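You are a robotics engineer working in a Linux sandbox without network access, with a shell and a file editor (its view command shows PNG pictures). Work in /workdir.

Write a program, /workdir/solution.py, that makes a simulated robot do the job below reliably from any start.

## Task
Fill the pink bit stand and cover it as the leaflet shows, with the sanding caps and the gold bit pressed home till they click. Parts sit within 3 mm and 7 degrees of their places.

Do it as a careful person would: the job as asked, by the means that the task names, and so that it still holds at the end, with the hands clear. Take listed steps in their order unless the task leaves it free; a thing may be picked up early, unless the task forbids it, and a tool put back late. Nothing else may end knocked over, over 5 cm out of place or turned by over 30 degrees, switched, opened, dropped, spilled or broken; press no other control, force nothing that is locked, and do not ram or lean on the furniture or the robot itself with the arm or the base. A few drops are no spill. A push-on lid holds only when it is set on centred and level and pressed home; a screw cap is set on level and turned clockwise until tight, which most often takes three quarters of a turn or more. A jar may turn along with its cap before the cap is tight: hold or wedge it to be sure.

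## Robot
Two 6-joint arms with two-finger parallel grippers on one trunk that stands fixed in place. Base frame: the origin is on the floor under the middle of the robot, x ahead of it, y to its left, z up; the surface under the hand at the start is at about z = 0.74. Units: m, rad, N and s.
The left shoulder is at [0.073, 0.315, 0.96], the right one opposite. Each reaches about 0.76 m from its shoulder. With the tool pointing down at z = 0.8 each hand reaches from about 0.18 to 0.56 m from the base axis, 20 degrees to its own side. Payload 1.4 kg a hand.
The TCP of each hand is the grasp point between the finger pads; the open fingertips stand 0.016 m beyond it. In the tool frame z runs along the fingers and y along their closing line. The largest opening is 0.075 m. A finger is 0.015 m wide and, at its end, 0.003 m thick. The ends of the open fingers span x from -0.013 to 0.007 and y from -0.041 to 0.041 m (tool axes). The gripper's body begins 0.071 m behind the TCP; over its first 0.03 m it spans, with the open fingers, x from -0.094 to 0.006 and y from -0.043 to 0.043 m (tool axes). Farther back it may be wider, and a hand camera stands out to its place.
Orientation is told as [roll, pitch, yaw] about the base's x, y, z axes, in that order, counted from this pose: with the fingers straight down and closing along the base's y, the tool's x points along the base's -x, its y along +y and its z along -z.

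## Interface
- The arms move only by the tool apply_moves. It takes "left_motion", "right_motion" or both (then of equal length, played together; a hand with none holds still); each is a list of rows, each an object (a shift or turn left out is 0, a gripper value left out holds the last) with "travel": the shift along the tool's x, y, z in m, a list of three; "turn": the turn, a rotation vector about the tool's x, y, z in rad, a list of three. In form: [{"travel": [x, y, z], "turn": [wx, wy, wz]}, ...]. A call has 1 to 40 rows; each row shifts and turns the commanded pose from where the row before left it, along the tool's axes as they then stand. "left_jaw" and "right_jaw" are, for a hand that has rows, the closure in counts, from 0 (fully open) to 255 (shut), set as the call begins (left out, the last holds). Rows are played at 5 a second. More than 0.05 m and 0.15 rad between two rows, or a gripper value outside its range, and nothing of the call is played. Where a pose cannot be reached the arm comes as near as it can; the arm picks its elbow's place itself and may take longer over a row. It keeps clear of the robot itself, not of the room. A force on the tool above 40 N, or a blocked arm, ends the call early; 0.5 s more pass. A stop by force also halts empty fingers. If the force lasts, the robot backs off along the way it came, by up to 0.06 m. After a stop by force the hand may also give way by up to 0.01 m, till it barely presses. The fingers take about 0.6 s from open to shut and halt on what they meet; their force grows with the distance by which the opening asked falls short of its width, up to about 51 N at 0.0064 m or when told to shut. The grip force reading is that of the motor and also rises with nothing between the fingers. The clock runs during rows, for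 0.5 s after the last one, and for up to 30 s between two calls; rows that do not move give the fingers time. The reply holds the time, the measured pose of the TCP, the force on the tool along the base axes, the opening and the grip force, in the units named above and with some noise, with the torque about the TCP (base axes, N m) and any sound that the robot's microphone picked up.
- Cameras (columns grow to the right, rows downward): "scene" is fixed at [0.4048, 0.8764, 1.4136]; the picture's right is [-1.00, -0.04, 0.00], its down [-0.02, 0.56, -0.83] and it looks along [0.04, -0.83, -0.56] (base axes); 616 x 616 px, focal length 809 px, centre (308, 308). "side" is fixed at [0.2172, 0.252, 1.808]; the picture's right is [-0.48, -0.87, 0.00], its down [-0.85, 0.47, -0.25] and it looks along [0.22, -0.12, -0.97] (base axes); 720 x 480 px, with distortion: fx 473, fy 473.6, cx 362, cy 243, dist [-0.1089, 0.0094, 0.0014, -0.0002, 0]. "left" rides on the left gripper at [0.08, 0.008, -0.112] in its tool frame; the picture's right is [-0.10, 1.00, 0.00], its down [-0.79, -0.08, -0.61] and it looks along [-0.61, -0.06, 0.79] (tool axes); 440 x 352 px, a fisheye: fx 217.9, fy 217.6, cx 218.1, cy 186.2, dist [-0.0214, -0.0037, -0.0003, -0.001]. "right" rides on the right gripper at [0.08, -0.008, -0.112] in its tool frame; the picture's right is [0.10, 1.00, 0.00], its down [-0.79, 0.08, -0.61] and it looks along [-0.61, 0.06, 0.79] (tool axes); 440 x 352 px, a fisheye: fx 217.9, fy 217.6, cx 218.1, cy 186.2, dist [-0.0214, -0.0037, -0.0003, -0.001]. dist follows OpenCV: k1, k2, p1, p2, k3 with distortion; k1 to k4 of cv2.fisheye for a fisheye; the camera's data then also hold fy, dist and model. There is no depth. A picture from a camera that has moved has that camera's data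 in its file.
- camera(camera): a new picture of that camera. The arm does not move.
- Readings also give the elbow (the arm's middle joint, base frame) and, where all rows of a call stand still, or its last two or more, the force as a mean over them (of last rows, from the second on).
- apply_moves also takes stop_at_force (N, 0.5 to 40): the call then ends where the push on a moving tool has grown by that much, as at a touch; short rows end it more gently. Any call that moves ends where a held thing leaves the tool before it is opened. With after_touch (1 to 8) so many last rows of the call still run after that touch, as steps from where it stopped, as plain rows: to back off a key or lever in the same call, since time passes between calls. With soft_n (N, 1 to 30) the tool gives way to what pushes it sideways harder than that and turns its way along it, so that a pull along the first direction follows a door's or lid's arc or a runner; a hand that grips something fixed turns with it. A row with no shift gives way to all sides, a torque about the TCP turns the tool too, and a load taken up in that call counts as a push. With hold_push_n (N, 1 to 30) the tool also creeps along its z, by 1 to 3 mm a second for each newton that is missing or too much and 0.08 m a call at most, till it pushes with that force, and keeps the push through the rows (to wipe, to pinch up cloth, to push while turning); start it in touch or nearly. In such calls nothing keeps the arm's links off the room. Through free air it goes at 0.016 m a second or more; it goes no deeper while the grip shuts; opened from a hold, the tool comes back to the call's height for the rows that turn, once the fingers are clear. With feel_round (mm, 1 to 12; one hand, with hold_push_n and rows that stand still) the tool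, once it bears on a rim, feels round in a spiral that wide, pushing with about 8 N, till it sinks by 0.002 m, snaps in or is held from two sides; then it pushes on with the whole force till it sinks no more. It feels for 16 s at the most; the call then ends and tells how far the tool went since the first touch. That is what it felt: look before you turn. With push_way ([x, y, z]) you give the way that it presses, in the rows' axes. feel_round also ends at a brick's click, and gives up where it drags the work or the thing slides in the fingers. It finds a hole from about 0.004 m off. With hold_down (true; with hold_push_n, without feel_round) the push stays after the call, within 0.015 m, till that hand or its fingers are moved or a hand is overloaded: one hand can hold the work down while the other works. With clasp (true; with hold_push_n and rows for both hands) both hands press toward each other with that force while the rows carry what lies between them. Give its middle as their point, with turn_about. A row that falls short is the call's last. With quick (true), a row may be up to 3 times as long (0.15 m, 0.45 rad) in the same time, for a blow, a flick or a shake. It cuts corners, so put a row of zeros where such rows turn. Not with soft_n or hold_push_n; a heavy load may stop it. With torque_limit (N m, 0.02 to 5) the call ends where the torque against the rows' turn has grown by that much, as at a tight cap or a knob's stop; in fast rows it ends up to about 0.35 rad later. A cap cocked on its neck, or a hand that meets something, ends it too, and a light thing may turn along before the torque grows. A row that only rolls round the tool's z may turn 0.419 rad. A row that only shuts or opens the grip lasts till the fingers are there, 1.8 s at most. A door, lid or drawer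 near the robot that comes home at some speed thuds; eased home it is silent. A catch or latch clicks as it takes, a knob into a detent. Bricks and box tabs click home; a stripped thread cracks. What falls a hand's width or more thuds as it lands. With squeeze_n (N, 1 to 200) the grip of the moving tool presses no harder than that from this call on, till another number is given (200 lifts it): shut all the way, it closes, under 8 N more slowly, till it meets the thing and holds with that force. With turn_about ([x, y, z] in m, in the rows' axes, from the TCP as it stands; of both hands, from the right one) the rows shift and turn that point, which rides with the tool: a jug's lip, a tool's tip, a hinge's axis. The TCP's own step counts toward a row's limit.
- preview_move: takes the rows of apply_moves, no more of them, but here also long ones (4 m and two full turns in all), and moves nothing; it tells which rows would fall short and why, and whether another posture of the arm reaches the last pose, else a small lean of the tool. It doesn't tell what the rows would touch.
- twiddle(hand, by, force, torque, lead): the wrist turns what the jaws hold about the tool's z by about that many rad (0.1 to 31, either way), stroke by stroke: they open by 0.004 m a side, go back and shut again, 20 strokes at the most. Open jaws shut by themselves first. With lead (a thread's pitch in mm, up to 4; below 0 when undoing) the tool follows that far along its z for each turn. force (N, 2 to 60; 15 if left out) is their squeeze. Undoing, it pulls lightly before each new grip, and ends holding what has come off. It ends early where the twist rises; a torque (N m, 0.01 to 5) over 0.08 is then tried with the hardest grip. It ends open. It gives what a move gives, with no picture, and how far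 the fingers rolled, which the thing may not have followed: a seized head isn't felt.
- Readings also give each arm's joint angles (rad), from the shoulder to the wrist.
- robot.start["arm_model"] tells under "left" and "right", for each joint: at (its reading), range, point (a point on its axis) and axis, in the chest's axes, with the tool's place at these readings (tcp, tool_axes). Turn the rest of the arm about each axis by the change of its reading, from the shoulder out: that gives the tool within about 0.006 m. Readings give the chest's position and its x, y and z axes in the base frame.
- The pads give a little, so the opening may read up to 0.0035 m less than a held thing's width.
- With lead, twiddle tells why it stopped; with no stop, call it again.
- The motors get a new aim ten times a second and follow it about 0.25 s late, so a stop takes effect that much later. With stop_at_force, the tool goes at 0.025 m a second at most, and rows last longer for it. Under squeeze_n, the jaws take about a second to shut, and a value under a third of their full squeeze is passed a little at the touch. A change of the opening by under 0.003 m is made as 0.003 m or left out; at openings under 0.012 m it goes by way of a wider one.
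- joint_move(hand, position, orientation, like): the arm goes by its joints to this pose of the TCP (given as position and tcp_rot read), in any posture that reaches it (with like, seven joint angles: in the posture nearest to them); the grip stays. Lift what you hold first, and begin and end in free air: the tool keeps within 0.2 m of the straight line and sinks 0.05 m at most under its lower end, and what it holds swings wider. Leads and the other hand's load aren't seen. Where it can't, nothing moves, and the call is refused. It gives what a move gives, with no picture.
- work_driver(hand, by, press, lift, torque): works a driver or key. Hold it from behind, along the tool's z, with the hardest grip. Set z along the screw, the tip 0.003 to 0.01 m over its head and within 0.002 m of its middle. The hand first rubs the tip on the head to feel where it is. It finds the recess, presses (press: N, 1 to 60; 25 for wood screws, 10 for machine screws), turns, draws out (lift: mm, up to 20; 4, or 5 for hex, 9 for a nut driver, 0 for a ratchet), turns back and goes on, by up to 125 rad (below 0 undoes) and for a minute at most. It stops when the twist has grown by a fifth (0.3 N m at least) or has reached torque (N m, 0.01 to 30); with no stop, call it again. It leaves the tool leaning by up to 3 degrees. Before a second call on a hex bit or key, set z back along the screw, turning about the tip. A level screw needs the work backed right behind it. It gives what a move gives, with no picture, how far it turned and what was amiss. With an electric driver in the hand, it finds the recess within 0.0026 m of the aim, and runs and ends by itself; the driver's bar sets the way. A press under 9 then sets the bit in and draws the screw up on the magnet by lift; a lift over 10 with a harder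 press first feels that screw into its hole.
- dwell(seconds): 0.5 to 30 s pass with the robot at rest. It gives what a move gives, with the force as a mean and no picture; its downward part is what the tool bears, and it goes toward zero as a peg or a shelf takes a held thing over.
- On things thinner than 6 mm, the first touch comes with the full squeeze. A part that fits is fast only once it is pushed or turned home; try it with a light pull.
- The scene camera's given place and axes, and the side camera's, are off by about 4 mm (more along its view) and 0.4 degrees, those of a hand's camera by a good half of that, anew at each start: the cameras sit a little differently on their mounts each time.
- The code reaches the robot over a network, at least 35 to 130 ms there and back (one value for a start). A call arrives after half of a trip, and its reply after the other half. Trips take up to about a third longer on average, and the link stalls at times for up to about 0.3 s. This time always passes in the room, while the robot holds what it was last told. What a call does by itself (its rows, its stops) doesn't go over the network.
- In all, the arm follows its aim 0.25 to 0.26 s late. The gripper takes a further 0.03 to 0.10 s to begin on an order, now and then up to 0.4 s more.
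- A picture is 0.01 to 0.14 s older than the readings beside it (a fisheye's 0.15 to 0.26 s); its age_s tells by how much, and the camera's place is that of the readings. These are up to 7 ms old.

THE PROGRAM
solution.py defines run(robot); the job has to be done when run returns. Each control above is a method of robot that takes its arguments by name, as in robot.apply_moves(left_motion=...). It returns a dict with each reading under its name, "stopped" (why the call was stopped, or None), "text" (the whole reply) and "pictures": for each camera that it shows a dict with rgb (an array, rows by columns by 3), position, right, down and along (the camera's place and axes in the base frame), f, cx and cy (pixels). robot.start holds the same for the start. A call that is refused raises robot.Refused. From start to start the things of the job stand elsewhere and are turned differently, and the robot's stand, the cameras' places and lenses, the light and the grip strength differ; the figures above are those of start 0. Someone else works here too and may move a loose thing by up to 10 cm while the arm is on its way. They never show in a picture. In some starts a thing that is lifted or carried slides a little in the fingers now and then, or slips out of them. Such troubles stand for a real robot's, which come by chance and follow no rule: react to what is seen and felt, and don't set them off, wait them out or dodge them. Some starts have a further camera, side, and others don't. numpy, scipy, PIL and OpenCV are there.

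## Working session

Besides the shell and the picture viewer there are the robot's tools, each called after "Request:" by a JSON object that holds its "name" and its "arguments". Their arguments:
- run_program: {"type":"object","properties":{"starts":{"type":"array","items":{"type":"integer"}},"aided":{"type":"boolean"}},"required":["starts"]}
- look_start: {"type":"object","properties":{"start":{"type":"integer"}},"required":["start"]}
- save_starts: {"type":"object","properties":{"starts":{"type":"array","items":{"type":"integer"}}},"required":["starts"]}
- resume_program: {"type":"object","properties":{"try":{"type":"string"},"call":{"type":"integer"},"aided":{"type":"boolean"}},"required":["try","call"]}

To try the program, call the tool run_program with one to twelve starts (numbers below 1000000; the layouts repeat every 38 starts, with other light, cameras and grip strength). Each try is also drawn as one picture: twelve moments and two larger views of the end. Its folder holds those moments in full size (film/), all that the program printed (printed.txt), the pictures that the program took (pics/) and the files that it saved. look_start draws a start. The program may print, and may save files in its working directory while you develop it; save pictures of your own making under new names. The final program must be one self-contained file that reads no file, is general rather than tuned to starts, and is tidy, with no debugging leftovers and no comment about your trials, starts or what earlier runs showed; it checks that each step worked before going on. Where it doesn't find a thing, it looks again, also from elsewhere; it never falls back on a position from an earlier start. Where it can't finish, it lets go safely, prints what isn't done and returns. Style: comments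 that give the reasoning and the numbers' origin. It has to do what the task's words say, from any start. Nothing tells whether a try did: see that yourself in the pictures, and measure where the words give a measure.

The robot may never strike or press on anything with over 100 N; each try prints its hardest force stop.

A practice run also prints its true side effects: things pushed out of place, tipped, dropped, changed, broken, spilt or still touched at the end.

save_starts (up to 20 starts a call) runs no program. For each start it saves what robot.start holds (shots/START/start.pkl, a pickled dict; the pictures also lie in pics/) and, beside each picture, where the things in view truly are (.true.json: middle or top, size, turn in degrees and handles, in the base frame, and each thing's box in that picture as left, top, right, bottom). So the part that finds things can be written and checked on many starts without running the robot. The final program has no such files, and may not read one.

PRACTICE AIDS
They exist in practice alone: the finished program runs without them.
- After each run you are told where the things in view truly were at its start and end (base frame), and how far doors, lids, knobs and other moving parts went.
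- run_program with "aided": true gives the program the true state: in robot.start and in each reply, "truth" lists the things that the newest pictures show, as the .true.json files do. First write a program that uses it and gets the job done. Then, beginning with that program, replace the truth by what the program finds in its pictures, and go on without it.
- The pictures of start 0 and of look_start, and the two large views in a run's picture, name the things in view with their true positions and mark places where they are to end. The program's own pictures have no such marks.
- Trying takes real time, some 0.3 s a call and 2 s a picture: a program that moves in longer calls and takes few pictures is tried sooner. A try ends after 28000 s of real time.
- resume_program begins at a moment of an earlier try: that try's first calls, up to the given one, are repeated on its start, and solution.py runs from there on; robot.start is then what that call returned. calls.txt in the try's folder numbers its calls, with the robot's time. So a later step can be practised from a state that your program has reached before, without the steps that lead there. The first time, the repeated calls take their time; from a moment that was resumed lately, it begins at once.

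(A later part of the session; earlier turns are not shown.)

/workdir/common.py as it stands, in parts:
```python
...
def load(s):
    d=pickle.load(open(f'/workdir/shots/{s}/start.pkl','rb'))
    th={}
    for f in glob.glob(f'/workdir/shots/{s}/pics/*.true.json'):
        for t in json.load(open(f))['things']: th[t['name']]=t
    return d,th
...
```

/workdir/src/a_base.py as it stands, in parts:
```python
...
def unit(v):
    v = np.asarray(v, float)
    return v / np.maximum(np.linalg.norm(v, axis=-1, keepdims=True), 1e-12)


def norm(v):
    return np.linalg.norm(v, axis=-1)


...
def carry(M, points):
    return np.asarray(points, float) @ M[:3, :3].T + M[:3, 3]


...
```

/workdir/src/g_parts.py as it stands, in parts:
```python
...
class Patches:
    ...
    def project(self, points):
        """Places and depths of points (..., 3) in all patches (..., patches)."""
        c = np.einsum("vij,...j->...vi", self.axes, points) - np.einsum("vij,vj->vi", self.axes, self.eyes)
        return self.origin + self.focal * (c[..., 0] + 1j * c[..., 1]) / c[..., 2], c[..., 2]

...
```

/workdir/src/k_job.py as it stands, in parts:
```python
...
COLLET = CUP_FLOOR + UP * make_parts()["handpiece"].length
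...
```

```bash
cd /workdir/src; cat h_plan.py e_room.py; cat ../brief.sh
```

```text
from g_parts import *


# ---------------------------------------------------------------- planning a grasp
# Each way to do a step gets a risk, a rough chance of trouble, and the least risky is taken.
# A bit that lies flat can be carried straight to its hole only if it happens to point the right
# way: the hand has to lean back by 35 degrees to take it and forward by 55 to stand it up. Any other
# is first laid out on the bare end of the table, pointing that way.

SPINS = np.arange(0, 360, 10) * DEG
SLANTS = np.arange(-35, 66, 5) * DEG       # those at which a hand can hold a part upright
THUMB = np.array([0.0018, 0, TIP])         # the middle of the shut fingertips
LET_GO = 6 * MM                            # the jaws open by this much to release a part


class Plan:
    """A hand at a pose, open by so much, round a part of that width whose frame in the tool's is held."""

    def __init__(self, risk=np.inf, hand=None, pose=None, opening=None, held=None, width=None):
        self.risk, self.hand, self.pose, self.opening, self.held, self.width = risk, hand, pose, opening, held, width
        self.pin = None                    # for a wedged bit, how the other hand might hold the tray


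def held_frames(slant, skew, height, x, depth):
    """Frames of a part in the tool's. slant is the angle from the fingers' direction to its foot, toward
    the camera, and skew its angle to the pads; the point at that height of its axis is at (x, 0, depth)."""
    M = spin(1, slant + np.pi) @ spin(0, skew)
    M[..., :3, 3] = np.stack(np.broadcast_arrays(x, 0, depth), -1) - np.asarray(height)[..., None] * M[..., :3, 2]
    return M


def slant_of(held):
    return np.arctan2(-held[..., 0, 2], -held[..., 2, 2])


def nearness(clearance):
    """Risk of passing a thing this closely, when place and motion are each good to a millimetre."""
    return np.where(clearance > 0, 0.25 * np.exp(-np.maximum(clearance, 0) / (1.4 * MM)), 0.25 - clearance / (12 * MM))


def pose_risks(arm, poses, opening, fixed, loose, lifts=(0,)):
    """Risk of having a hand in each pose, and at some heights over it, among things that give way
    and things that do not. What cannot be done at all has a risk over 1, which grows with the fault."""
    opening = np.broadcast_to(opening, len(poses))
    height = height_of_hand(poses, opening)
    risk = 0.15 * nearness(height) + np.maximum(-height, 0) / (3 * MM) + 8 * np.maximum(poses[:, 2, 2] + 0.42, 0)
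    hopeful = risk < 3
    risk[~hopeful] += 2
    at = np.flatnonzero(hopeful)
    raised = np.repeat(poses[None, at], len(lifts), 0)
    raised[..., 2, 3] += np.array(lifts)[:, None]
    free = leeway(arm.angles(raised[::max(len(lifts) - 1, 1)], 1)).min(0)
    risk[at] += 0.04 * np.exp(-np.maximum(free, 0) / 0.15) + 10 * np.clip(0.07 - free, 0, 0.2)
    at, raised = at[free > -0.1], raised[:, free > -0.1]
    hard, soft = (room.clearance(raised.reshape(-1, 4, 4), np.tile(opening[at], len(lifts)), 0.008)
                  .reshape(len(lifts), -1).min(0) for room in (fixed, loose))
    risk[at] += 0.7 * nearness(hard) + np.maximum(-hard, 0) / (4 * MM) + nearness(soft)
    return risk


def way_down(part):
    """Heights over a grasp or a goal at which the hand is checked; from the last it is clear of the part."""
    return np.array([0, 0.15, 0.35, 0.65, 1]) * max(0.034, 0.65 * part.length)


def grip_risks(part, slant, skew, height, x, depth):
    """How surely the pads close on a part: (risk, its frame once they have squared it, its width)."""
    by_ends = np.abs(skew) > 55 * DEG
    held = held_frames(slant, np.sign(skew) * by_ends * np.pi / 2, height, x, depth)
    inside = within_pad(carry_all(held, part.heights[:, None] * UP))
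    # The pads may meet what lies up to 1.5 mm outside them, and can count on what is as far inside.
    radius = np.where(inside > -1.5 * MM, part.radii, 0).max(1)
    inside = np.where(part.radii > radius[:, None] - 0.4 * MM, inside, -0.01)
    length, deepest = np.clip(inside / (1.5 * MM), 0, 1).sum(1), inside.max(1)
    balls = part.balls(np.eye(4))
    fouled = (balls[:, 3] - finger_distance(carry_all(held, balls[:, :3]), 2 * radius[:, None] + MM)).max(1)
    by_sides = 0.2 * np.exp(-length / 3) + np.maximum(fouled, 0) / (4 * MM) + 0.03 * (radius < 2 * MM) + 0.22 * skew ** 2
    ends = within_pad(carry_all(held_frames(slant, skew, height, x, depth), np.outer([0, part.length], UP))).min(1)
    deepest = np.where(by_ends, ends, deepest)
    risk = np.where(by_ends, (0.04 if part.is_cap else 0.14) + 0.3 * (np.abs(skew) - np.pi / 2) ** 2, by_sides)
    risk += 0.35 * np.exp(-np.maximum(deepest, 0) / (1.3 * MM)) + np.maximum(-deepest, 0) / (3 * MM)
    held[by_ends, 1, 3] = -held[by_ends, 1, 2] * part.length / 2
    return risk, held, np.where(by_ends, part.length, 2 * radius)


def goal_plan(arm, goal, held, width, fixed, loose, lifts):
    """Poses and risks, for every turn about its axis, of bringing a part in some holds to its goal."""
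    poses = goal @ spin(2, SPINS) @ inverse_all(held)[..., None, :, :]
    fixed, loose = fixed.near(goal[:3, 3], 0.3), loose.near(goal[:3, 3], 0.3)
    risks = pose_risks(arm, poses.reshape(-1, 4, 4), width + LET_GO, fixed, loose, lifts)
    return poses, risks.reshape(poses.shape[:-2])


def goal_risks(arm, part, goal, fixed, loose):
    """What each slant risks at the goal. The more a hand leans, the more it slips sideways as it pushes."""
    held = held_frames(SLANTS, 0 * SLANTS, part.waist + 0 * SLANTS, 0, 0.011)
    risks = goal_plan(arm, goal, held, 2 * part.radius, fixed, loose, way_down(part)[::4])[1]
    return risks.min(1) + 0.04 * SLANTS ** 2


def laying_rise(slant):
    """The least angle at which a part held at this slant can be let go over the table."""
    middle = np.where(slant > 0, 100 * DEG, -80 * DEG)
    return np.maximum(np.abs(slant - middle) - 45 * DEG, 0)


def breed(risks_of, genes, low, high, scale):
    """The least risky genes within bounds: the best of each round have children that differ from them
    by less and less."""
    for k, size in enumerate(np.geomspace(1, 0.1, 9)):
        risks = risks_of(genes)
        order = np.argsort(risks)[:max(40 - 6 * k, 5)]
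        shape = (170, len(scale))
        changes = size * scale * RANDOM.normal(size=shape) * (RANDOM.random(shape) < 0.6)
        genes = np.r_[genes[order], np.clip(np.resize(genes[order], shape) + changes, low, high)]
    return risks[order[0]], genes[:1]


def hopeful(arm, poses, most=600):
    """Most poses drawn at random are plainly out of the question; these are the numbers of the best."""
    keep = np.flatnonzero((poses[:, 2, 2] < -0.42) & (height_of_hand(poses, 0.02) > -5 * MM))
    return keep[np.argsort(-np.minimum(leeway(arm.angles(poses[keep], 1)), 0.07), kind="stable")[:most]]


def best_grasp(arm, hand, part, onward, fixed, loose, tried, firm):
    """The least risky way for a hand to take a part. onward gives what each slant risks at the goal;
    with None the part is only to be laid down elsewhere. tried are poses that failed. For a firm pull
    the pads have to reach past the head's lower end, as it creeps out of them a little."""
    M = part.frame()
    fixed, loose = fixed.near(part.centre, 0.22), loose.near(part.centre, 0.22)

    def poses_of(genes):
        return M @ spin(2, genes[:, 5]) @ inverse_all(held_frames(*genes[:, :5].T))

    def risks_of(genes):
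        slant, skew, poses = genes[:, 0], genes[:, 1], poses_of(genes)
        risk, held, width = grip_risks(part, *genes[:, :5].T)
        risk += pose_risks(arm, poses, np.minimum(width + genes[:, 6], WIDE_OPEN), fixed, loose, way_down(part))
        if onward is None:
            risk += 0.12 * laying_rise(slant_of(held)) * (np.abs(skew) < 55 * DEG)
        else:                              # its foot has to stand out, and the head must not swing
            risk += np.interp(slant, SLANTS, onward) + (width < 3 * MM)
            risk += 0.1 * np.clip(1 + within_pad(held[:, :3, 3]) / (4 * MM), 0, 3)
        if firm:
            head = carry_all(held, np.outer(part.profile[0, 0] + np.array([1, 8]) * MM, UP))
            risk += 40 * np.maximum(4 * MM - within_pad(head).min(1), 0) + 0.1 * slant ** 2 + np.abs(skew)
        for pose in tried:
            risk += 0.1 * np.exp(-np.abs(poses - pose)[:, :3].reshape(len(poses), -1).sum(1) / 0.8)
        return risk

    # Genes: slant, skew, height, x, depth, turn about the part's axis, and what the jaws open beyond it.
    low = np.array([-4, -np.pi / 2, 2 * MM, -6 * MM, 3 * MM, -4, 4 * MM])
    high = np.array([4, np.pi / 2, part.length - 2 * MM, 5 * MM, 15.5 * MM, 4, 24 * MM])
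    if onward is not None:
        low[:3] = SLANTS[0], 0, max(part.profile[0, 0] + 2 * MM, part.waist - 10 * MM)
        high[:3] = SLANTS[-1], 0, min(high[2], part.waist + 10 * MM)
    genes = RANDOM.uniform(low, high, (5000, 7))
    genes[:, 3:5] = RANDOM.uniform((-1 * MM, 10 * MM), (3 * MM, 14 * MM), (len(genes), 2))
    if onward is None:
        genes[::3, 1] *= 0.2
        genes[1::3, 1:3] = np.c_[np.sign(genes[1::3, 1]) * np.pi / 2, 0 * genes[1::3, 1] + part.length / 2]
    genes = genes[hopeful(arm, poses_of(genes))]
    if not len(genes):
        return Plan()
    risk, best = breed(risks_of, genes, low, high, np.array([0.2, 0.2, 3 * MM, 1.5 * MM, 1.5 * MM, 0.2, 4 * MM]))
    _, held, width = grip_risks(part, *best[:, :5].T)
    return Plan(risk, hand, poses_of(best)[0], min(width[0] + best[0, 6], WIDE_OPEN), held[0], width[0])


def best_pin(arm, hand, tray, part, fixed, loose):
    """How shut fingertips can hold the tray down and leave the other hand room to pull at a part."""
    base, block = TRAY_BOXES
    bit = carry(inverse(tray), part.centre)[:2]
    puller = np.c_[part.centre - HAND_BALLS[:3, 2:3] * UP, HAND_BALLS[:3, 3]]

    def poses_of(genes):
        x, y, azimuth, tilt, roll = genes.T
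        poses = placed(tool_axes(azimuth, tilt) @ spin(2, roll), carry(tray, np.c_[x, y, 0 * x]), THUMB)
        poses[:, 2, 3] += TRAY_TOP + 4 * MM - (carry_all(poses, SHUT_HAND[:12])[..., 2].min(1) - TABLE)
        return poses

    def risks_of(genes):
        poses, edges = poses_of(genes), np.array([base.low[:2], base.high[:2]])
        # The tray would tip about the edge from which the fingertips have the worst lever against the pull.
        lever = ((genes[:, None, :2] - edges) / (bit - edges)).min((1, 2))
        q = arm.angles(poses, 1)
        crowded = np.maximum(0.012 - ball_gap(arm_balls(arm, q), puller), 0)
        return (pose_risks(arm, poses, 0, fixed, loose, (0, 0.008, 0.02, 0.04)) + 0.6 * (1 - lever) ** 2
                + 0.05 * genes[:, 3] ** 2 + 12 * crowded + 0.4 * np.maximum(0.3 - leeway(q), 0))

    # Genes: x and y on the tray, azimuth, tilt, and the roll about the fingers.
    ahead = bearing(hand, part.centre)
    low = np.r_[block.low[:2] + 10 * MM, ahead - 1.2, 0, -2]
    high = np.r_[block.high[:2] - 10 * MM, ahead + 1.2, 62 * DEG, 2]
    genes = RANDOM.uniform(low, high, (6000, 5))
    genes = genes[hopeful(arm, poses_of(genes))]
    if not len(genes):
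        return Plan()
    risk, best = breed(risks_of, genes, low, high, np.array([8 * MM, 8 * MM, 0.15, 0.08, 0.2]))
    return Plan(risk, hand, poses_of(best)[0], 0)


def lying_frames(part, places, headings, rise):
    """Frames of a part with its middle over the places, rising by an angle, just clear of the table."""
    turns = spin(2, headings) @ spin(1, np.pi / 2 - rise)
    middles = places + UP * (0.8 * MM - (part.skin @ turns[0, 2, :3]).min())
    return placed(np.tile(turns, (len(places), 1, 1)), np.repeat(middles, len(turns), 0), UP * part.middle)


def best_lay(arms, grasp, part, onward, fixed, loose):
    """Where to lay a held part so that a hand can take it leaning back: (plan, the part's frame).
    onward gives, by hand, what that risks at the goal."""
    side = 1 if grasp.hand == "left" else -1
    places = grid([0.27, 0.31, 0.35], side * np.arange(-0.1, 0.46, 0.05), TABLE).reshape(-1, 3)
    headings = np.arange(0, 360, 20) * DEG
    flat = lying_frames(part, places, headings, 0)
    leaning = flat @ inverse(held_frames(55 * DEG, 0, part.waist, 0, 0.0135))
    later = np.min([risk + pose_risks(arms[hand], leaning, 0.025, fixed, loose) for hand, risk in onward.items()], 0)
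    # It should lie well apart from all else, so that it is easy to see and may roll a little.
    beads = carry_all(flat, part.balls(np.eye(4))[:, :3])
    later = np.minimum(later, 1) + 0.3 * np.exp(-np.minimum(fixed.distance(beads), loose.distance(beads)).min(1) / 0.025)
    order = np.argsort(later + 0.03 * RANDOM.random(len(later)))[:100]
    best, opening = (Plan(), None), min(grasp.width + LET_GO, WIDE_OPEN)
    for rise in np.array([0, 25, -25, 50, -50]) * DEG:           # let go at an angle, it falls over by itself
        if 0.12 * abs(rise) + later[order].min() < best[0].risk:
            frames = lying_frames(part, places, headings, rise)[order]
            poses = (frames[:, None] @ spin(2, SPINS) @ inverse(grasp.held)).reshape(-1, 4, 4)
            drop = np.maximum(1.5 * MM - height_of_hand(poses, opening), 0)
            poses[:, 2, 3] += drop
            risks = pose_risks(arms[grasp.hand], poses, opening, fixed, loose) + drop / (80 * MM) + 0.12 * abs(rise)
            risks += np.repeat(later[order], len(SPINS))
            i = risks.argmin()
            if risks[i] < best[0].risk:
                best = Plan(risks[i], grasp.hand, poses[i], opening, grasp.held, grasp.width), frames[i // len(SPINS)]
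    return best
from d_track import *


# ---------------------------------------------------------------- keeping clear

def tool_axes(azimuth, tilt, roll=0.0):
    """Tool orientations: pointing down, then swung by tilt toward the azimuth with the camera's side
    low (a negative tilt leans back, with the fingers' flare low), then rolled out of that plane."""
    azimuth, tilt, roll = np.broadcast_arrays(azimuth, tilt, roll)
    return spin(2, azimuth) @ spin(0, roll) @ spin(1, -tilt) @ frame(DOWN_POSE)


def placed(turns, points, origin=(0, 0, 0)):
    """Poses with these orientations whose point origin (tool frame) lies at the points."""
    M = np.array(turns)
    M[..., :3, 3] = points - M[..., :3, :3] @ np.asarray(origin, float)
    return M


def inverse_all(poses):
    M = np.zeros_like(poses)
    M[..., :3, :3], M[..., 3, 3] = np.swapaxes(poses[..., :3, :3], -1, -2), 1
    M[..., :3, 3] = -(poses[..., None, :3, 3] @ poses[..., :3, :3])[..., 0, :]
    return M


def carry_all(poses, points):
    return points @ np.swapaxes(poses[..., :3, :3], -1, -2) + poses[..., None, :3, 3]


def bearing(hand, point):
    """Azimuth of a point from a hand's shoulder."""
    d = point - SHOULDER[hand]
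    return np.arctan2(d[1], d[0])


def box_balls(box, step=6 * MM):
    """Points along a box's upper edges, which a flat side of the hand may meet between its own points."""
    (x0, y0, _), (x1, y1, z) = box.low, box.high
    p = [(x, y, z) for x in np.arange(x0, x1, step) for y in (y0, y1)]
    p += [(x, y, z) for y in np.arange(y0, y1, step) for x in (x0, x1)]
    return np.c_[carry(box.M, p), np.zeros(len(p))]


class Room:
    """Obstacles above the table: boxes, and balls as rows of x, y, z and radius."""

    def __init__(self, boxes=(), balls=()):
        self.boxes = list(boxes)
        self.balls = np.concatenate([np.zeros((0, 4)), *balls])

    def near(self, point, reach):
        return Room([box for box in self.boxes if box.distance(point) < reach],
                    [self.balls[norm(self.balls[:, :3] - point) < reach]])

    def distance(self, points):
        d = np.full(points.shape[:-1], 1.0)
        for box in self.boxes:
            d = np.minimum(d, box.distance(points))
        if len(self.balls):
            d = np.minimum(d, (norm(points[..., None, :] - self.balls[:, :3]) - self.balls[:, 3]).min(-1))
        return d

    def clearance(self, poses, opening, enough=0.03):
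        """Least distance of a hand in each pose from the obstacles, counted up to enough."""
        least, opening = np.full(len(poses), enough), np.broadcast_to(opening, len(poses))
        if self.boxes:
            points = carry_all(poses, hand_points(opening))
            tops = [box.corners()[:, 2].max() + enough for box in self.boxes]
            pose, k = np.nonzero(points[..., 2] < max(tops))
            points = points[pose, k]
            for box, top in zip(self.boxes, tops):
                low = points[:, 2] < top
                np.minimum.at(least, pose[low], box.distance(points[low]))
        # Most balls are plainly beyond the fingertips or beside the fingers.
        p = self.balls[:, :3] @ poses[:, :3, :3] - poses[:, None, :3, 3] @ poses[:, :3, :3]
        reach, back = enough + self.balls[:, 3], TIP - p[..., 2]
        pose, k = np.nonzero((back > -reach) & (np.abs(p[..., 1]) < opening[:, None] / 2 + 0.6 * back + 2 * reach))
        np.minimum.at(least, pose, hand_distance(p[pose, k], opening[pose]) - self.balls[k, 3])
        return least


def height_of_hand(poses, opening):
    """Height of a hand's lowest point over the table."""
    up = poses[:, 2, :3]
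    return (up @ SHUT_HAND.T + (up * np.reshape(opening, (-1, 1))) @ HAND_SPREAD.T).min(1) + poses[:, 2, 3] - TABLE


def arm_balls(arm, q):
    """Balls that enclose an arm from its elbow to the fingertips, for many postures."""
    frames = arm.chain(q, arm.true_links)
    elbow, wrist, yaw = (frames[i][..., :3, 3] for i in (2, 3, 4))
    links = np.stack([elbow + t * (wrist - elbow) for t in (0, 0.25, 0.5, 0.75, 1)] + [yaw], -2)
    centres = np.concatenate([links, carry_all(frames[-1], HAND_BALLS[:, :3])], -2)
    radii = np.r_[[0.055] * 6, HAND_BALLS[:, 3]]
    return np.concatenate([centres, np.broadcast_to(radii[:, None], centres.shape[:-1] + (1,))], -1)


def ball_gap(a, b):
    return (norm(a[..., :, None, :3] - b[..., None, :, :3]) - a[..., :, None, 3] - b[..., None, :, 3]).min((-1, -2))
#!/bin/bash
# brief.sh RUN : one line per attempt
awk '/^=====/{if(l)print l; l=$0; sub(/===== /,"",l); next} /^take/{l=l" | take "$2" "($3~/left|right/?substr($3,1,1)" r"$5" s"$7:substr($4,1,1)" r"$6" s"$8)} /^lay/{l=l" lay"} /^pin/{l=l" pin"$2} /^draw/{n++; d=$7} /^  gauge|^!!!!!|^lay/{if(n)l=l" draw"n":"d; n=0} /^poke/{l=l" p"} /^again/{l=l" AGAIN"} /^seat/{l=l" seat"} /snap|click/{l=l" CLICK"} /left the tool/{if($0~/<</)l=l" SLIP"} /^!!!!!/{s=$0; sub(/!!!!! SETBACK (the )?/,"",s); l=l" !"substr(s,1,44)} END{print l}' /workdir/runs/$1/log.txt
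```

```bash
cd /workdir/src; sed -n 272,325p k_job.py; cd ..; sed -n '/===== gold 1/,$p' runs/041_start21/log.txt | cut -c1-220 | head -90
```

```text
                break
        return reached, asked - reached

    def watch_goal(self):
        """A picture of the holding hand; returns whether it tells where the goal is. The handpiece
        leans anew whenever it is touched, so its collet is sighted itself."""
        view = self.scene.look(self.grip.hand, self.scene.marks)
        if self.part.name != "gold":
            return bool(view.marks)
        contrast, found = find_collet([view], carry(self.stand(), self.collet), 6 * MM)
        DEV.log("collet sighted", round(contrast, 2), (found - carry(self.stand(), self.collet)) / MM)  #DEV
        if contrast > 0.2:
            self.collet = carry(inverse(self.stand()), found)
        return contrast > 0.2

    def thread(self, pokes=12):
        """Feel for a hole with the held part's foot. Each poke that is stopped speaks against the ground
        it touched, and the next goes where the hole is then likeliest. Returns whether it went in."""
        rig, hand, foot = self.rig, self.grip.hand, self.grip.held[:3, 3]
        ahead = unit((rig.pose(hand)[:3, 2] - rig.pose(hand)[:3, 0]) * (1, 1, 0))
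        axes = np.array([ahead, cross(UP, ahead)])
        steps = np.arange(-5, 5.1, 0.25)
        spots = grid(steps, steps, 0)[..., :2]
        chance = np.exp(-np.sum((spots / (1.1, 0.9)) ** 2, -1) / 2) + 0.04 * np.exp(-np.sum(spots ** 2, -1) / 12)
        spots = self.bias[hand] + spots * self.socket(self.part).play
        for poke in range(pokes):
            if poke % 3 == 0 or self.part.name == "gold":
                self.watch_goal()
            socket = self.socket(self.part)
            mouth = carry(self.stand(), socket.mouth)
            spot = spots.reshape(-1, 2)[ndimage.gaussian_filter(chance, 2).argmax()]
            rig.bring(hand, foot, mouth + spot @ axes + UP * 3.5 * MM)
            rig.settle(hand, foot, mouth + spot @ axes + UP * 2.5 * MM, 0.5 * socket.play, 3)
            start = axes @ (carry(rig.pose(hand), foot) - mouth)
            depth, lag = self.sink(hand, foot, mouth[2], np.linspace(3 * MM, socket.let_go, int(socket.let_go / (2.8 * MM)) + 1))
            self.tracker.loosen("stand", TOUCHED / 2)
            end = axes @ (carry(rig.pose(hand), foot) - mouth)
            DEV.log("poke", spot / MM, start / MM, end / MM, "depth", round(depth / MM, 1), "lag", round(lag / MM, 1), "push", rig.push(hand), DEV.truth(self.part, self, carry(rig.pose(hand), foot)))  #DEV
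            self.still_held()
            if depth > socket.sure:
                self.bias[hand] = self.bias[hand] + 0.3 * (end - self.bias[hand]) * (MM / socket.play) ** 2
                return True
            for touched in (start, end):
                chance *= 1 - 0.7 * np.exp(-np.sum(((spots - touched) / (0.65 * socket.play)) ** 2, -1) / 2)
            rig.move(hand, UP * (depth + lag + 7 * MM))
        return False

    def press(self, hand, origin, most, clicks, step=2.2 * MM):
        """Push straight down until more than so many clicks have been heard or the force is reached. The
        soft arm would slide outward under the load, so each step also takes back the drift. Returns
        whether the tool met anything: it may seem to sink by 0.6 mm for each newton, but not by more."""
        rig = self.rig
        spot = carry(rig.pose(hand), origin)
        for _ in range(30):
===== gold 1 t 1953.0
  [v275 look l t call 1071]
  [v276 look l t call 1073]
  [v277 look l ts call 1075]
  fit gold m0.68 [468, 130, 778] [0.0, 0.0, 1.0] 
options [(np.float64(0.07), 'gold', True)]
take gold left risk 0.07 slant 35 w 6.6 open 28 z [0.36, 0.45, -0.82] foot [17.3  0.  33.2] h [25.9]
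pin 0.13 [-23.8  42.  -11.4] [ 0.8  0.1 -0.6]
  [v278 look r t call 1078]
  press [ 0.4  1.2 -3.6] 1.7 0
  press [ 2.   0.5 -4.4] 1.5 0
  press [ 1.5  0.4 -5.2] 4.5 0
  press [ 1.3  0.3 -5.7] 5.9 0
  press [ 2.1  0.  -6.6] 6.8 0
  press [ 1.5 -0.  -7.2] 9.2 0
  press [ 1.3 -0.  -7.7] 11.3 0
  press [ 1.3 -0.1 -8.2] 12.5 0
  press [ 1.3 -0.3 -9.1] 14.2 0
  press [ 0.8 -0.4 -9.5] 16.4 0
  [v279 look l ts call 1093]
recheck 0.52 1.0 [-2.   1.6  0. ] ['tray', 'stand']
miss [-0.2 -0.3 -0.3] push 1.3
  [v280 down l  call 1096]
width 5.5 planned 6.6
  [v281 look l  call 1098]
   tray share 0.67 32.85
draw t 2015 ahead 0.0 drawn 0.0 F [-0.2, -0.2, 1.4] pin 15.3 op 5.5 tilt 0.58 true None None ref [0.414, -0.093, 0.765]
  [v282 look l  call 1100]
   tray share 0.67 33.0
draw t 2024 ahead 0.4 drawn 0.1 F [0.0, -1.0, -0.3] pin 15.7 op 5.5 tilt 0.76 true None None ref [0.414, -0.093, 0.765]
  [v283 look l  call 1102]
   tray share 0.67 32.33
draw t 2032 ahead 0.9 drawn 2.2 F [1.0, -1.1, -1.7] pin 15.9 op 5.5 tilt 0.65 true None None ref [0.414, -0.093, 0.765]
  [v284 look l  call 1104]
   tray share 0.67 34.16
draw t 2041 ahead 0.5 drawn 4.5 F [0.7, -0.9, -1.5] pin 15.1 op 5.5 tilt 0.44 true None None ref [0.414, -0.093, 0.765]
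  [v285 look l  call 1106]
   tray share 0.7 35.52
draw t 2050 ahead 0.7 drawn 7.0 F [2.1, -2.0, -1.8] pin 14.2 op 5.5 tilt 0.45 true None None ref [0.414, -0.093, 0.765]
  [v286 look l  call 1108]
   tray share 0.71 39.09
draw t 2058 ahead 0.7 drawn 9.4 F [0.4, 0.1, -1.0] pin 14.0 op 5.5 tilt 0.54 true None None ref [0.414, -0.093, 0.765]
  [v287 look l  call 1110]
   tray share 0.73 37.83
draw t 2067 ahead 0.7 drawn 11.9 F [1.2, -1.3, -1.5] pin 14.1 op 5.5 tilt 0.48 true None None ref [0.414, -0.093, 0.765]
  [v288 look l  call 1112]
   tray share 0.73 39.85
draw t 2076 ahead 0.7 drawn 14.4 F [1.1, -0.7, -1.4] pin 14.4 op 5.5 tilt 0.5 true None None ref [0.414, -0.093, 0.765]
  [v289 look l  call 1114]
   tray share 0.69 39.31
draw t 2084 ahead 0.6 drawn 17.5 F [2.2, -1.6, -1.7] pin 14.4 op 5.5 tilt 0.48 true None None ref [0.414, -0.093, 0.765]
  [v290 look l  call 1116]
   tray share 0.74 43.77
draw t 2093 ahead 0.7 drawn 19.4 F [1.9, -1.7, -1.3] pin 14.2 op 5.5 tilt 0.51 true None None ref [0.414, -0.093, 0.765]
  [v291 look l  call 1118]
   tray share 0.72 42.28
draw t 2102 ahead 0.4 drawn 21.5 F [-0.1, -1.0, -0.8] pin 15.4 op 5.5 tilt 0.34 true None None ref [0.414, -0.093, 0.765]
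  [v292 gauge r  call 1127]
  gauge gold 0.87 foot shift [-1.4  0.   2.6] swing 1
goal risk 0.01 slant 36
  [v293 look l cs call 1129]
collet sighted 0.44 [ 0.1 -1.1  0.8]
  [v294 look l cs call 1131]
collet sighted 0.6 [1.7 1.6 1.1]
poke [ 0.8 -0.2] [ 3.2 -0.2] [ 4.6 -0.6] depth 0.8 lag 2.2 push 3.8 
  [v295 look l cs call 1138]
collet sighted 0.59 [ 2.6  6.5 -1.7]
poke [ 0.8 -0.2] [ 0.5 -0.1] [ 0.4 -0.3] depth 11.7 lag -0.7 push 0.0 
  press [ 0.2  0.2 -1.7] 0.9 0
  press [-0.3 -0.1 -4.9] 0.9 0
  press [ 0.4 -0.3 -5.1] 0.6 0
  press [-0.1  0.3 -8.9] 0.9 0
  press [  0.2   0.1 -10.3] -1.0 0
  press [  0.1  -0.  -12.4] 0.7 0
  press [  0.   -0.1 -13.9] 3.8 0
  press [ -0.3   1.1 -17.1] 0.1 0
again
  [v296 gauge r  call 1159]
  gauge gold 0.86 foot shift [-0.  -0.   0.1] swing 0
goal risk 0.01 slant 36
  [v297 look l cs call 1161]
collet sighted 0.54 [ 4.1 -1.9  5.5]
  [v298 look l cs call 1163]
collet sighted 0.6 [ 3.2  5.7 -0.3]
poke [ 0.7 -0.2] [ 1.1 -0.7] [ 0.5 -0.7] depth 13.7 lag -2.7 push 0.5 
  press [ 1.1  0.2 -1. ] -0.1 0
  press [-0.1 -0.1 -3.9] 0.6 0
  press [ 0.1 -0.2 -5.6] -0.3 0
  press [-0.9  0.5 -8.7] -0.9 0
  press [ 0.6  0.4 -8.3] -0.6 0
```

```bash
cd /workdir/src; cat b_arm.py
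```

```text
from a_base import *


# ---------------------------------------------------------------- the arms
# Lengths and ranges are those of robot.start["arm_model"]. Both arms are built alike: a turn about
# the upright, three pitch joints, a yaw joint and a roll, whose axis passes 44 mm beside the TCP.

SHOULDER = {"left": np.array([0.06, 0.3, 0.96]), "right": np.array([0.06, -0.3, 0.96])}
UPPER_ARM, FOREARM, FOREARM_RISE, WRIST, HAND, HAND_OFFSET = 0.264, 0.245, 0.06, 0.074, 0.1663, 0.044
JOINT_AXES = (2, 1, 1, 1, 2, 0)
ELBOW_KINK = np.arctan2(FOREARM_RISE, FOREARM)
LOW_LIMIT = np.array([-2.0, -1.536, ELBOW_KINK + 0.2 - np.pi / 2, -1.536, -1.536, -2.06])
HIGH_LIMIT = np.array([2.0, 2.06, 1.48, 1.536, 1.536, 2.06])


def spin(axis, angles):
    """Frames turned about one of their own axes, for an array of angles."""
    M = np.zeros(np.shape(angles) + (4, 4))
    a, b = (axis + 1) % 3, (axis + 2) % 3
    M[..., axis, axis] = M[..., 3, 3] = 1
    M[..., a, a] = M[..., b, b] = np.cos(angles)
    M[..., b, a] = np.sin(angles)
    M[..., a, b] = -M[..., b, a]
    return M


def twist_slopes(M, point):
    """Shift of a point and turn (world axes) for each of the six small motions of frame M."""
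    R = M[:3, :3]
    return np.block([[R, cross(R.T, point - M[:3, 3]).T], [np.zeros((3, 3)), R]])


class Arm:
    """Kinematics of one arm, as its motors read it and as it truly is. The difference is a small
    motion ahead of each joint, one at the TCP and one at the camera's mount."""

    def __init__(self, hand):
        self.shoulder = SHOULDER[hand]
        steps = (self.shoulder, (0.02, 0, 0), (0, 0, UPPER_ARM), (FOREARM, 0, FOREARM_RISE), (WRIST, 0, 0), (0, 0, 0))
        self.links = [frame(None, p) for p in steps] + [frame(rot(EY * np.pi / 2), (HAND, 0, -HAND_OFFSET))]
        self.mount = np.eye(4)             # the camera in the tool's frame, as it is given
        self.set_errors(np.zeros(48))

    def set_errors(self, x):
        small = [nudge(v) for v in x.reshape(8, 6)]
        self.true_links = [link @ e for link, e in zip(self.links, small)]
        self.true_mount = self.mount @ small[7]

    def chain(self, q, links):
        """The frames ahead of the six joints, then the tool's. q may hold many postures."""
        frames = [links[0]]
        for i, axis in enumerate(JOINT_AXES):
            frames.append(frames[-1] @ spin(axis, q[..., i]) @ links[i + 1])
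        return frames

    def read_pose(self, q):
        return self.chain(q, self.links)[-1]

    def pose(self, q):
        return self.chain(q, self.true_links)[-1]

    def jacobian(self, q, point):
        frames = self.chain(q, self.true_links)
        return np.stack([twist_slopes(M, point)[:, 3 + axis] for M, axis in zip(frames, JOINT_AXES)], 1)

    def read_angles(self, M):
        """The posture (elbow up) in which the motors read the pose M."""
        x, z = M[..., :3, 0], M[..., :3, 2]
        w = M[..., :3, 3] - HAND * z - HAND_OFFSET * x - self.shoulder
        base = np.arctan2(w[..., 1], w[..., 0])
        R = spin(2, -base)[..., :3, :3] @ M[..., :3, :3]
        pitch = np.arctan2(-R[..., 2, 2], R[..., 0, 2])
        yaw = np.arcsin(np.clip(R[..., 1, 2], -1, 1))
        R = (spin(2, -yaw) @ spin(1, -pitch))[..., :3, :3] @ R
        roll = np.arctan2(R[..., 1, 0], -R[..., 2, 0])
        out = np.hypot(w[..., 0], w[..., 1]) - 0.02 - WRIST * np.cos(pitch)
        up = w[..., 2] + WRIST * np.sin(pitch)
        fore = np.hypot(FOREARM, FOREARM_RISE)
        bend = np.arccos(np.clip((out * out + up * up - UPPER_ARM ** 2 - fore ** 2) / (2 * UPPER_ARM * fore), -1, 1))
        lean = np.arctan2(out, up) - np.arctan2(fore * np.sin(bend), UPPER_ARM + fore * np.cos(bend))
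        elbow = bend + ELBOW_KINK - np.pi / 2
        return np.stack([base, lean, elbow, pitch - lean - elbow, yaw, roll], -1)

    def angles(self, M, passes=4):
        """The posture in which the tool truly has the pose M; each pass gains a digit."""
        q = self.read_angles(M)
        for _ in range(passes):
            q = self.read_angles(self.read_pose(q) @ np.linalg.inv(self.pose(q)) @ M)
        return q


def leeway(q):
    """Least distance of a posture from the joints' limits; negative if it is out of reach."""
    return np.minimum(q - LOW_LIMIT, HIGH_LIMIT - q).min(-1)


def reading_pose(reply, hand):
    roll, pitch, yaw = reply[hand + "_tcp_rot"]
    return frame(rot(UP * yaw) @ rot(EY * pitch) @ rot(EX * roll) @ DOWN_POSE, reply[hand + "_position"])


# ---------------------------------------------------------------- the shape of a hand
# From the robot's data and from pictures that one hand took of the other. A finger is a wedge:
# straight on the camera's side, flaring on the other, and thicker toward its root.

TIP, FINGER_EDGE, WIDE_OPEN = 0.016, 0.0065, 0.075
FINGER_Z = np.array([-0.071, -0.052, -0.046, -0.033, -0.012, 0.004, TIP])
FINGER_FLARE = np.array([-0.094, -0.094, -0.072, -0.050, -0.030, -0.016, -0.003])
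FINGER_THICK = np.array([0.030, 0.027, 0.023, 0.0165, 0.0075, 0.0046, 0.0025])
HAND_BOXES = [Box((-0.094, -0.050, -0.100), (0.007, 0.050, -0.062)),      # body
              Box((-0.076, -0.032, -0.200), (-0.012, 0.032, -0.100)),     # motor and roll joint
              Box((-0.012, -0.010, -0.130), (0.070, 0.010, -0.112)),      # camera's boom
              Box((0.070, -0.020, -0.137), (0.102, 0.020, -0.103))]       # camera
# A rougher cover of the same, to keep the two arms apart: x, y, z and radius.
HAND_BALLS = np.array([(-3, 0, 0, 20), (-15, 0, -28, 35), (-15, 25, -70, 42), (-15, -25, -70, 42), (-70, 25, -72, 42),
                       (-70, -25, -72, 42), (-44, 0, -125, 48), (-44, 0, -170, 50), (30, 0, -121, 25),
                       (86, 0, -120, 31)]) * MM


def within_pad(p):
    """How far points (tool frame) lie inside the fingers' side view; 0.7 is the cosine of the flare."""
    x, z = p[..., 0], p[..., 2]
    return np.minimum(np.minimum(FINGER_EDGE - x, TIP - z), 0.7 * (x - np.interp(z, FINGER_Z, FINGER_FLARE)))


def finger_distance(p, opening):
    """Signed distance of points (tool frame) from the nearer finger."""
    y, z = np.abs(p[..., 1]) - opening / 2, p[..., 2]
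    a = np.maximum(-within_pad(p), FINGER_Z[0] - z)
    b = np.maximum(-y, 0.95 * (y - np.interp(z, FINGER_Z, FINGER_THICK)))
    return np.hypot(np.maximum(a, 0), np.maximum(b, 0)) + np.minimum(np.maximum(a, b), 0)


def hand_distance(p, opening):
    d = finger_distance(p, opening)
    behind = p[..., 2] < -0.02
    d[behind] = np.min([d[behind]] + [box.distance(p[behind]) for box in HAND_BOXES], 0)
    return d


def shut_hand():
    """Points on the edges of a shut hand, dense at the fingertips, and how each moves as it opens."""
    rows = []
    for z in (TIP, 0.012, 0.007, 0.001, -0.005, -0.012, -0.022, -0.033, -0.046, -0.052):
        flare, thick = np.interp(z, FINGER_Z, FINGER_FLARE), np.interp(z, FINGER_Z, FINGER_THICK)
        rows += [(x, side * y, z, side / 2) for x in np.linspace(flare, FINGER_EDGE, 3)
                 for y in (0, thick) for side in (-1, 1)]
    for box in HAND_BOXES:
        xs, ys, zs = np.linspace(box.low, box.high, 3).T
        rows += [(x, y, z, 0) for x in xs for y in ys for z in zs]
    rows = np.array(rows)
    return rows[:, :3], rows[:, 3:] * EY


SHUT_HAND, HAND_SPREAD = shut_hand()


def hand_points(opening):
    return SHUT_HAND + np.asarray(opening)[..., None, None] * HAND_SPREAD
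```

```bash
cd /workdir; sed -n '/===== gold 1/,$p' runs/041_start21/log.txt | grep -E "=====|collet|poke|again|SETBACK|<<|gauge|take|lay" | cut -c1-170 | head -80; cat lv.py crop.py; ls runs/041_start21
```

```text
===== gold 1 t 1953.0
take gold left risk 0.07 slant 35 w 6.6 open 28 z [0.36, 0.45, -0.82] foot [17.3  0.  33.2] h [25.9]
  [v292 gauge r  call 1127]
  gauge gold 0.87 foot shift [-1.4  0.   2.6] swing 1
collet sighted 0.44 [ 0.1 -1.1  0.8]
collet sighted 0.6 [1.7 1.6 1.1]
poke [ 0.8 -0.2] [ 3.2 -0.2] [ 4.6 -0.6] depth 0.8 lag 2.2 push 3.8 
collet sighted 0.59 [ 2.6  6.5 -1.7]
poke [ 0.8 -0.2] [ 0.5 -0.1] [ 0.4 -0.3] depth 11.7 lag -0.7 push 0.0 
again
  [v296 gauge r  call 1159]
  gauge gold 0.86 foot shift [-0.  -0.   0.1] swing 0
collet sighted 0.54 [ 4.1 -1.9  5.5]
collet sighted 0.6 [ 3.2  5.7 -0.3]
poke [ 0.7 -0.2] [ 1.1 -0.7] [ 0.5 -0.7] depth 13.7 lag -2.7 push 0.5 
again
!!!!! SETBACK the gold did not go in
lay gold left risk 0.12 slant 36 w 6.5 open 12 z [0.24, -0.42, -0.88] foot [16. -0. 36.] h [8.6]
===== gold 2 t 2209.4
take gold left risk 0.10 slant 52 w 6.6 open 25 z [0.29, -0.52, -0.81] foot [22.1  0.  31.6] h [0.2]
  [v305 gauge r  call 1209]
  gauge gold 0.86 foot shift [-0.2 -0.   1.9] swing 2
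collet sighted 0.52 [-2.9  2.2 -7.4]
collet sighted 0.62 [-5.1 -5.8 -4.5]
poke [ 0.6 -0.4] [ 1.8 -0.3] [ 1.1 -0.7] depth 10.7 lag 0.3 push 1.1 
again
  [v308 gauge r  call 1232]
  gauge gold 0.8 foot shift [-0.2  0.   0.1] swing 0
collet sighted 0.53 [ 1.9  2.1 -0.7]
collet sighted 0.62 [-1.4 -0.2 -2.1]
poke [ 0.8 -0.5] [ 0.8 -0.8] [ 1.  -0.3] depth 9.5 lag 1.5 push 1.0 
again
!!!!! SETBACK the gold did not go in
lay gold left risk 0.08 slant 54 w 6.5 open 12 z [0.3, -0.51, -0.81] foot [21.7  0.  33.6] h [3.7]
===== gold 3 t 2327.2
take gold left risk 0.11 slant 54 w 6.6 open 20 z [0.3, -0.51, -0.8] foot [21.6  0.  30.3] h [0.3]
  [v317 gauge r  call 1282]
  gauge gold 0.78 foot shift [-0.9  0.   2.4] swing 0
collet sighted 0.25 [ 3.3  4.6 -4.5]
collet sighted 0.44 [-0.1 -1.7  4.4]
poke [ 0.8 -0.4] [ 1.  -0.6] [ 0.8 -0. ] depth 9.5 lag 1.5 push 1.1 
again
  [v320 gauge r  call 1302]
  gauge gold 0.85 foot shift [ 0.3 -0.   0.3] swing 0
collet sighted 0.6 [-3.3 -4.1  2. ]
collet sighted 0.72 [-0.6  0.9 -3.3]
poke [ 0.8 -0.3] [ 0.6 -0.9] [ 0.5 -0.5] depth 9.7 lag 1.3 push 2.1 
again
!!!!! SETBACK the gold did not go in
lay gold left risk 0.08 slant 54 w 6.2 open 12 z [0.3, -0.51, -0.81] foot [21.  0. 33.] h [3.7]
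===== gold 4 t 2438.3
take gold left risk 0.10 slant 51 w 6.6 open 29 z [0.29, -0.52, -0.8] foot [22.5  0.  32.5] h [0.2]
  [v329 gauge r  call 1347]
  gauge gold 0.85 foot shift [-0.2  0.   1.5] swing 3
collet sighted 0.51 [3.2 2.1 0.9]
collet sighted 0.53 [-2.5 -1.7 -0.8]
poke [ 0.7 -0.4] [ 0.9 -0.8] [1.  0.1] depth 9.9 lag 1.1 push 1.1 
again
  [v332 gauge r  call 1370]
  gauge gold 0.81 foot shift [ 0.1 -0.   0.4] swing 0
collet sighted 0.52 [2.3 1.7 0.6]
collet sighted 0.53 [-2.5 -1.9 -0.3]
poke [ 0.8 -0.2] [ 0.7 -0. ] [1.6 0. ] depth 11.5 lag -0.5 push 1.5 
again
!!!!! SETBACK the gold did not go in
lay gold left risk 0.08 slant 53 w 6.2 open 12 z [0.3, -0.52, -0.8] foot [22.4  0.  34.4] h [3.7]
===== gold 5 t 2551.5
take gold left risk 0.11 slant 54 w 6.6 open 27 z [0.3, -0.51, -0.8] foot [20.4  0.  28.9] h [0.2]
  [v341 gauge r  call 1415]
  gauge gold 0.76 foot shift [-1.1  0.   3.4] swing -2
collet sighted 0.38 [ 6.5 -0.6  5.5]
collet sighted 0.44 [-1.4  1.6 -5.8]
poke [ 1.  -0.2] [ 0.8 -0.3] [ 1.4 -0. ] depth 10.6 lag 0.4 push 0.0 
again
  [v344 gauge r  call 1439]
  gauge gold 0.89 foot shift [ 0.  -0.   0.2] swing 0
collet sighted 0.42 [ 4.4 -0.3  3.6]
collet sighted 0.42 [-1.5  1.8 -6.6]
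poke [ 1.1 -0.1] [ 0.8 -0. ] [ 1.  -0.9] depth 9.9 lag 1.1 push 0.5 
again
"""load dev views: python lv.py RUN cols ids... [cover]"""
import sys,pickle,glob; sys.path.insert(0,'/workdir/src')
from k_job import *
from sv import show,sheet,crop
np.set_printoptions(precision=1,suppress=True,linewidth=170)
def load(run,k):
    d=pickle.load(open(f'/workdir/runs/{run}/views/{k:03d}.pkl','rb')); v=View.__new__(View); v.__dict__.update(d)
    v.raw=cv2.imdecode(d['raw'],-1); v.free=cv2.imdecode(d['free'],-1); v.rgb=v.raw.astype(np.float32)*v.gain.astype(np.float32); return v
def dots(im,uv,c=(0,255,0),s=1):
    for p in uv: cv2.circle(im,tuple(int(round(x*s+(s-1)/2)) for x in p),0,c,-1)
if __name__=='__main__':
    ims=[]; ov=[a for a in sys.argv[3:] if a in LANDMARKS]
    for k in [int(a) for a in sys.argv[3:] if a.isdigit()]:
        v=load(sys.argv[1],k); im=show(v,False)
        for n in ov:
            if n in v.bodies and v.tag!='gauge': L=v.seen_from(v.bodies[n]); dots(im,L.project(LANDMARKS[n][0](L.eye).point))
        cv2.putText(im,f'{k} {v.tag} '+''.join(m[0] for m in v.marks),(5,340),0,0.6,(0,255,255),2); ims.append(im)
    sheet(ims,int(sys.argv[2]))
import sys,pickle,cv2,numpy as np
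run=sys.argv[1]; x0,y0,x1,y1,k,cols=map(int,sys.argv[2].split(','))
ims=[]
for i in sys.argv[3:]:
    d=pickle.load(open(f'runs/{run}/views/{int(i):03d}.pkl','rb')); im=cv2.imdecode(d['raw'],1)[y0:y1,x0:x1,::-1]
    im=cv2.resize(np.ascontiguousarray(im),None,fx=k,fy=k,interpolation=cv2.INTER_CUBIC); cv2.putText(im,i,(4,16),0,0.6,(0,255,255),2); ims.append(im)
while len(ims)%cols: ims.append(0*ims[0])
cv2.imwrite('view/a.png',np.vstack([np.hstack(ims[i:i+cols]) for i in range(0,len(ims),cols)]))
calls.txt
film
film.png
log.txt
pics
printed.txt
solution.py
views
```

```bash
cd /workdir; cat > cv1.py <<'E'
import sys; from lv import *
run=sys.argv[1]; ims=[]
for k in map(int,sys.argv[3:]):
    v=load(run,k); top=carry(v.bodies['stand'],COLLET); uv=v.project(top[None])[0]
    c=np.round(uv).astype(int); P=np.pad(v.raw,((60,60),(60,60),(0,0)))
    im=np.ascontiguousarray(P[c[1]+10:c[1]+110,c[0]+10:c[0]+110,::-1]); im=cv2.resize(im,None,fx=3,fy=3,interpolation=cv2.INTER_CUBIC)
    cv2.drawMarker(im,(151,151),(0,255,0),cv2.MARKER_CROSS,7); cv2.putText(im,f'{k} d{norm(top-v.eye)*1000:.0f} el{np.degrees(np.arcsin(unit(v.eye-top)[2])):.0f}',(4,16),0,0.55,(0,255,255),2); ims.append(im)
cols=int(sys.argv[2])
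while len(ims)%cols: ims.append(0*ims[0])
cv2.imwrite('view/a.png',np.vstack([np.hstack(ims[i:i+cols]) for i in range(0,len(ims),cols)]))
E
python cv1.py 041_start21 4 272 273 274 293 294 295 297 298 306 307 330 331; grep -n -B12 "===== gold 1" runs/041_start21/log.txt | cut -c1-200
```

```text
621-  [v268 look r s call 1030]
622-miss [ 0.1 -0.1  0.2] push -0.1
623-  [v269 down r  call 1037]
624-width 17.7 planned 19.4
625-goal risk 0.01 slant 35
626-  [v270 look r c call 1042]
627-  [v271 look r c call 1044]
628-poke [-0.5  0. ] [0.1 0. ] [2.6 1.9] depth 38.1 lag 0.9 push 2.2 
629-  [v272 look r c call 1064]
630-  [v273 look r c call 1066]
631-  [v274 look r  call 1068]
632-collet 0.71 [ 0.4  3.5 -2.7]
633:===== gold 1 t 1953.0
```

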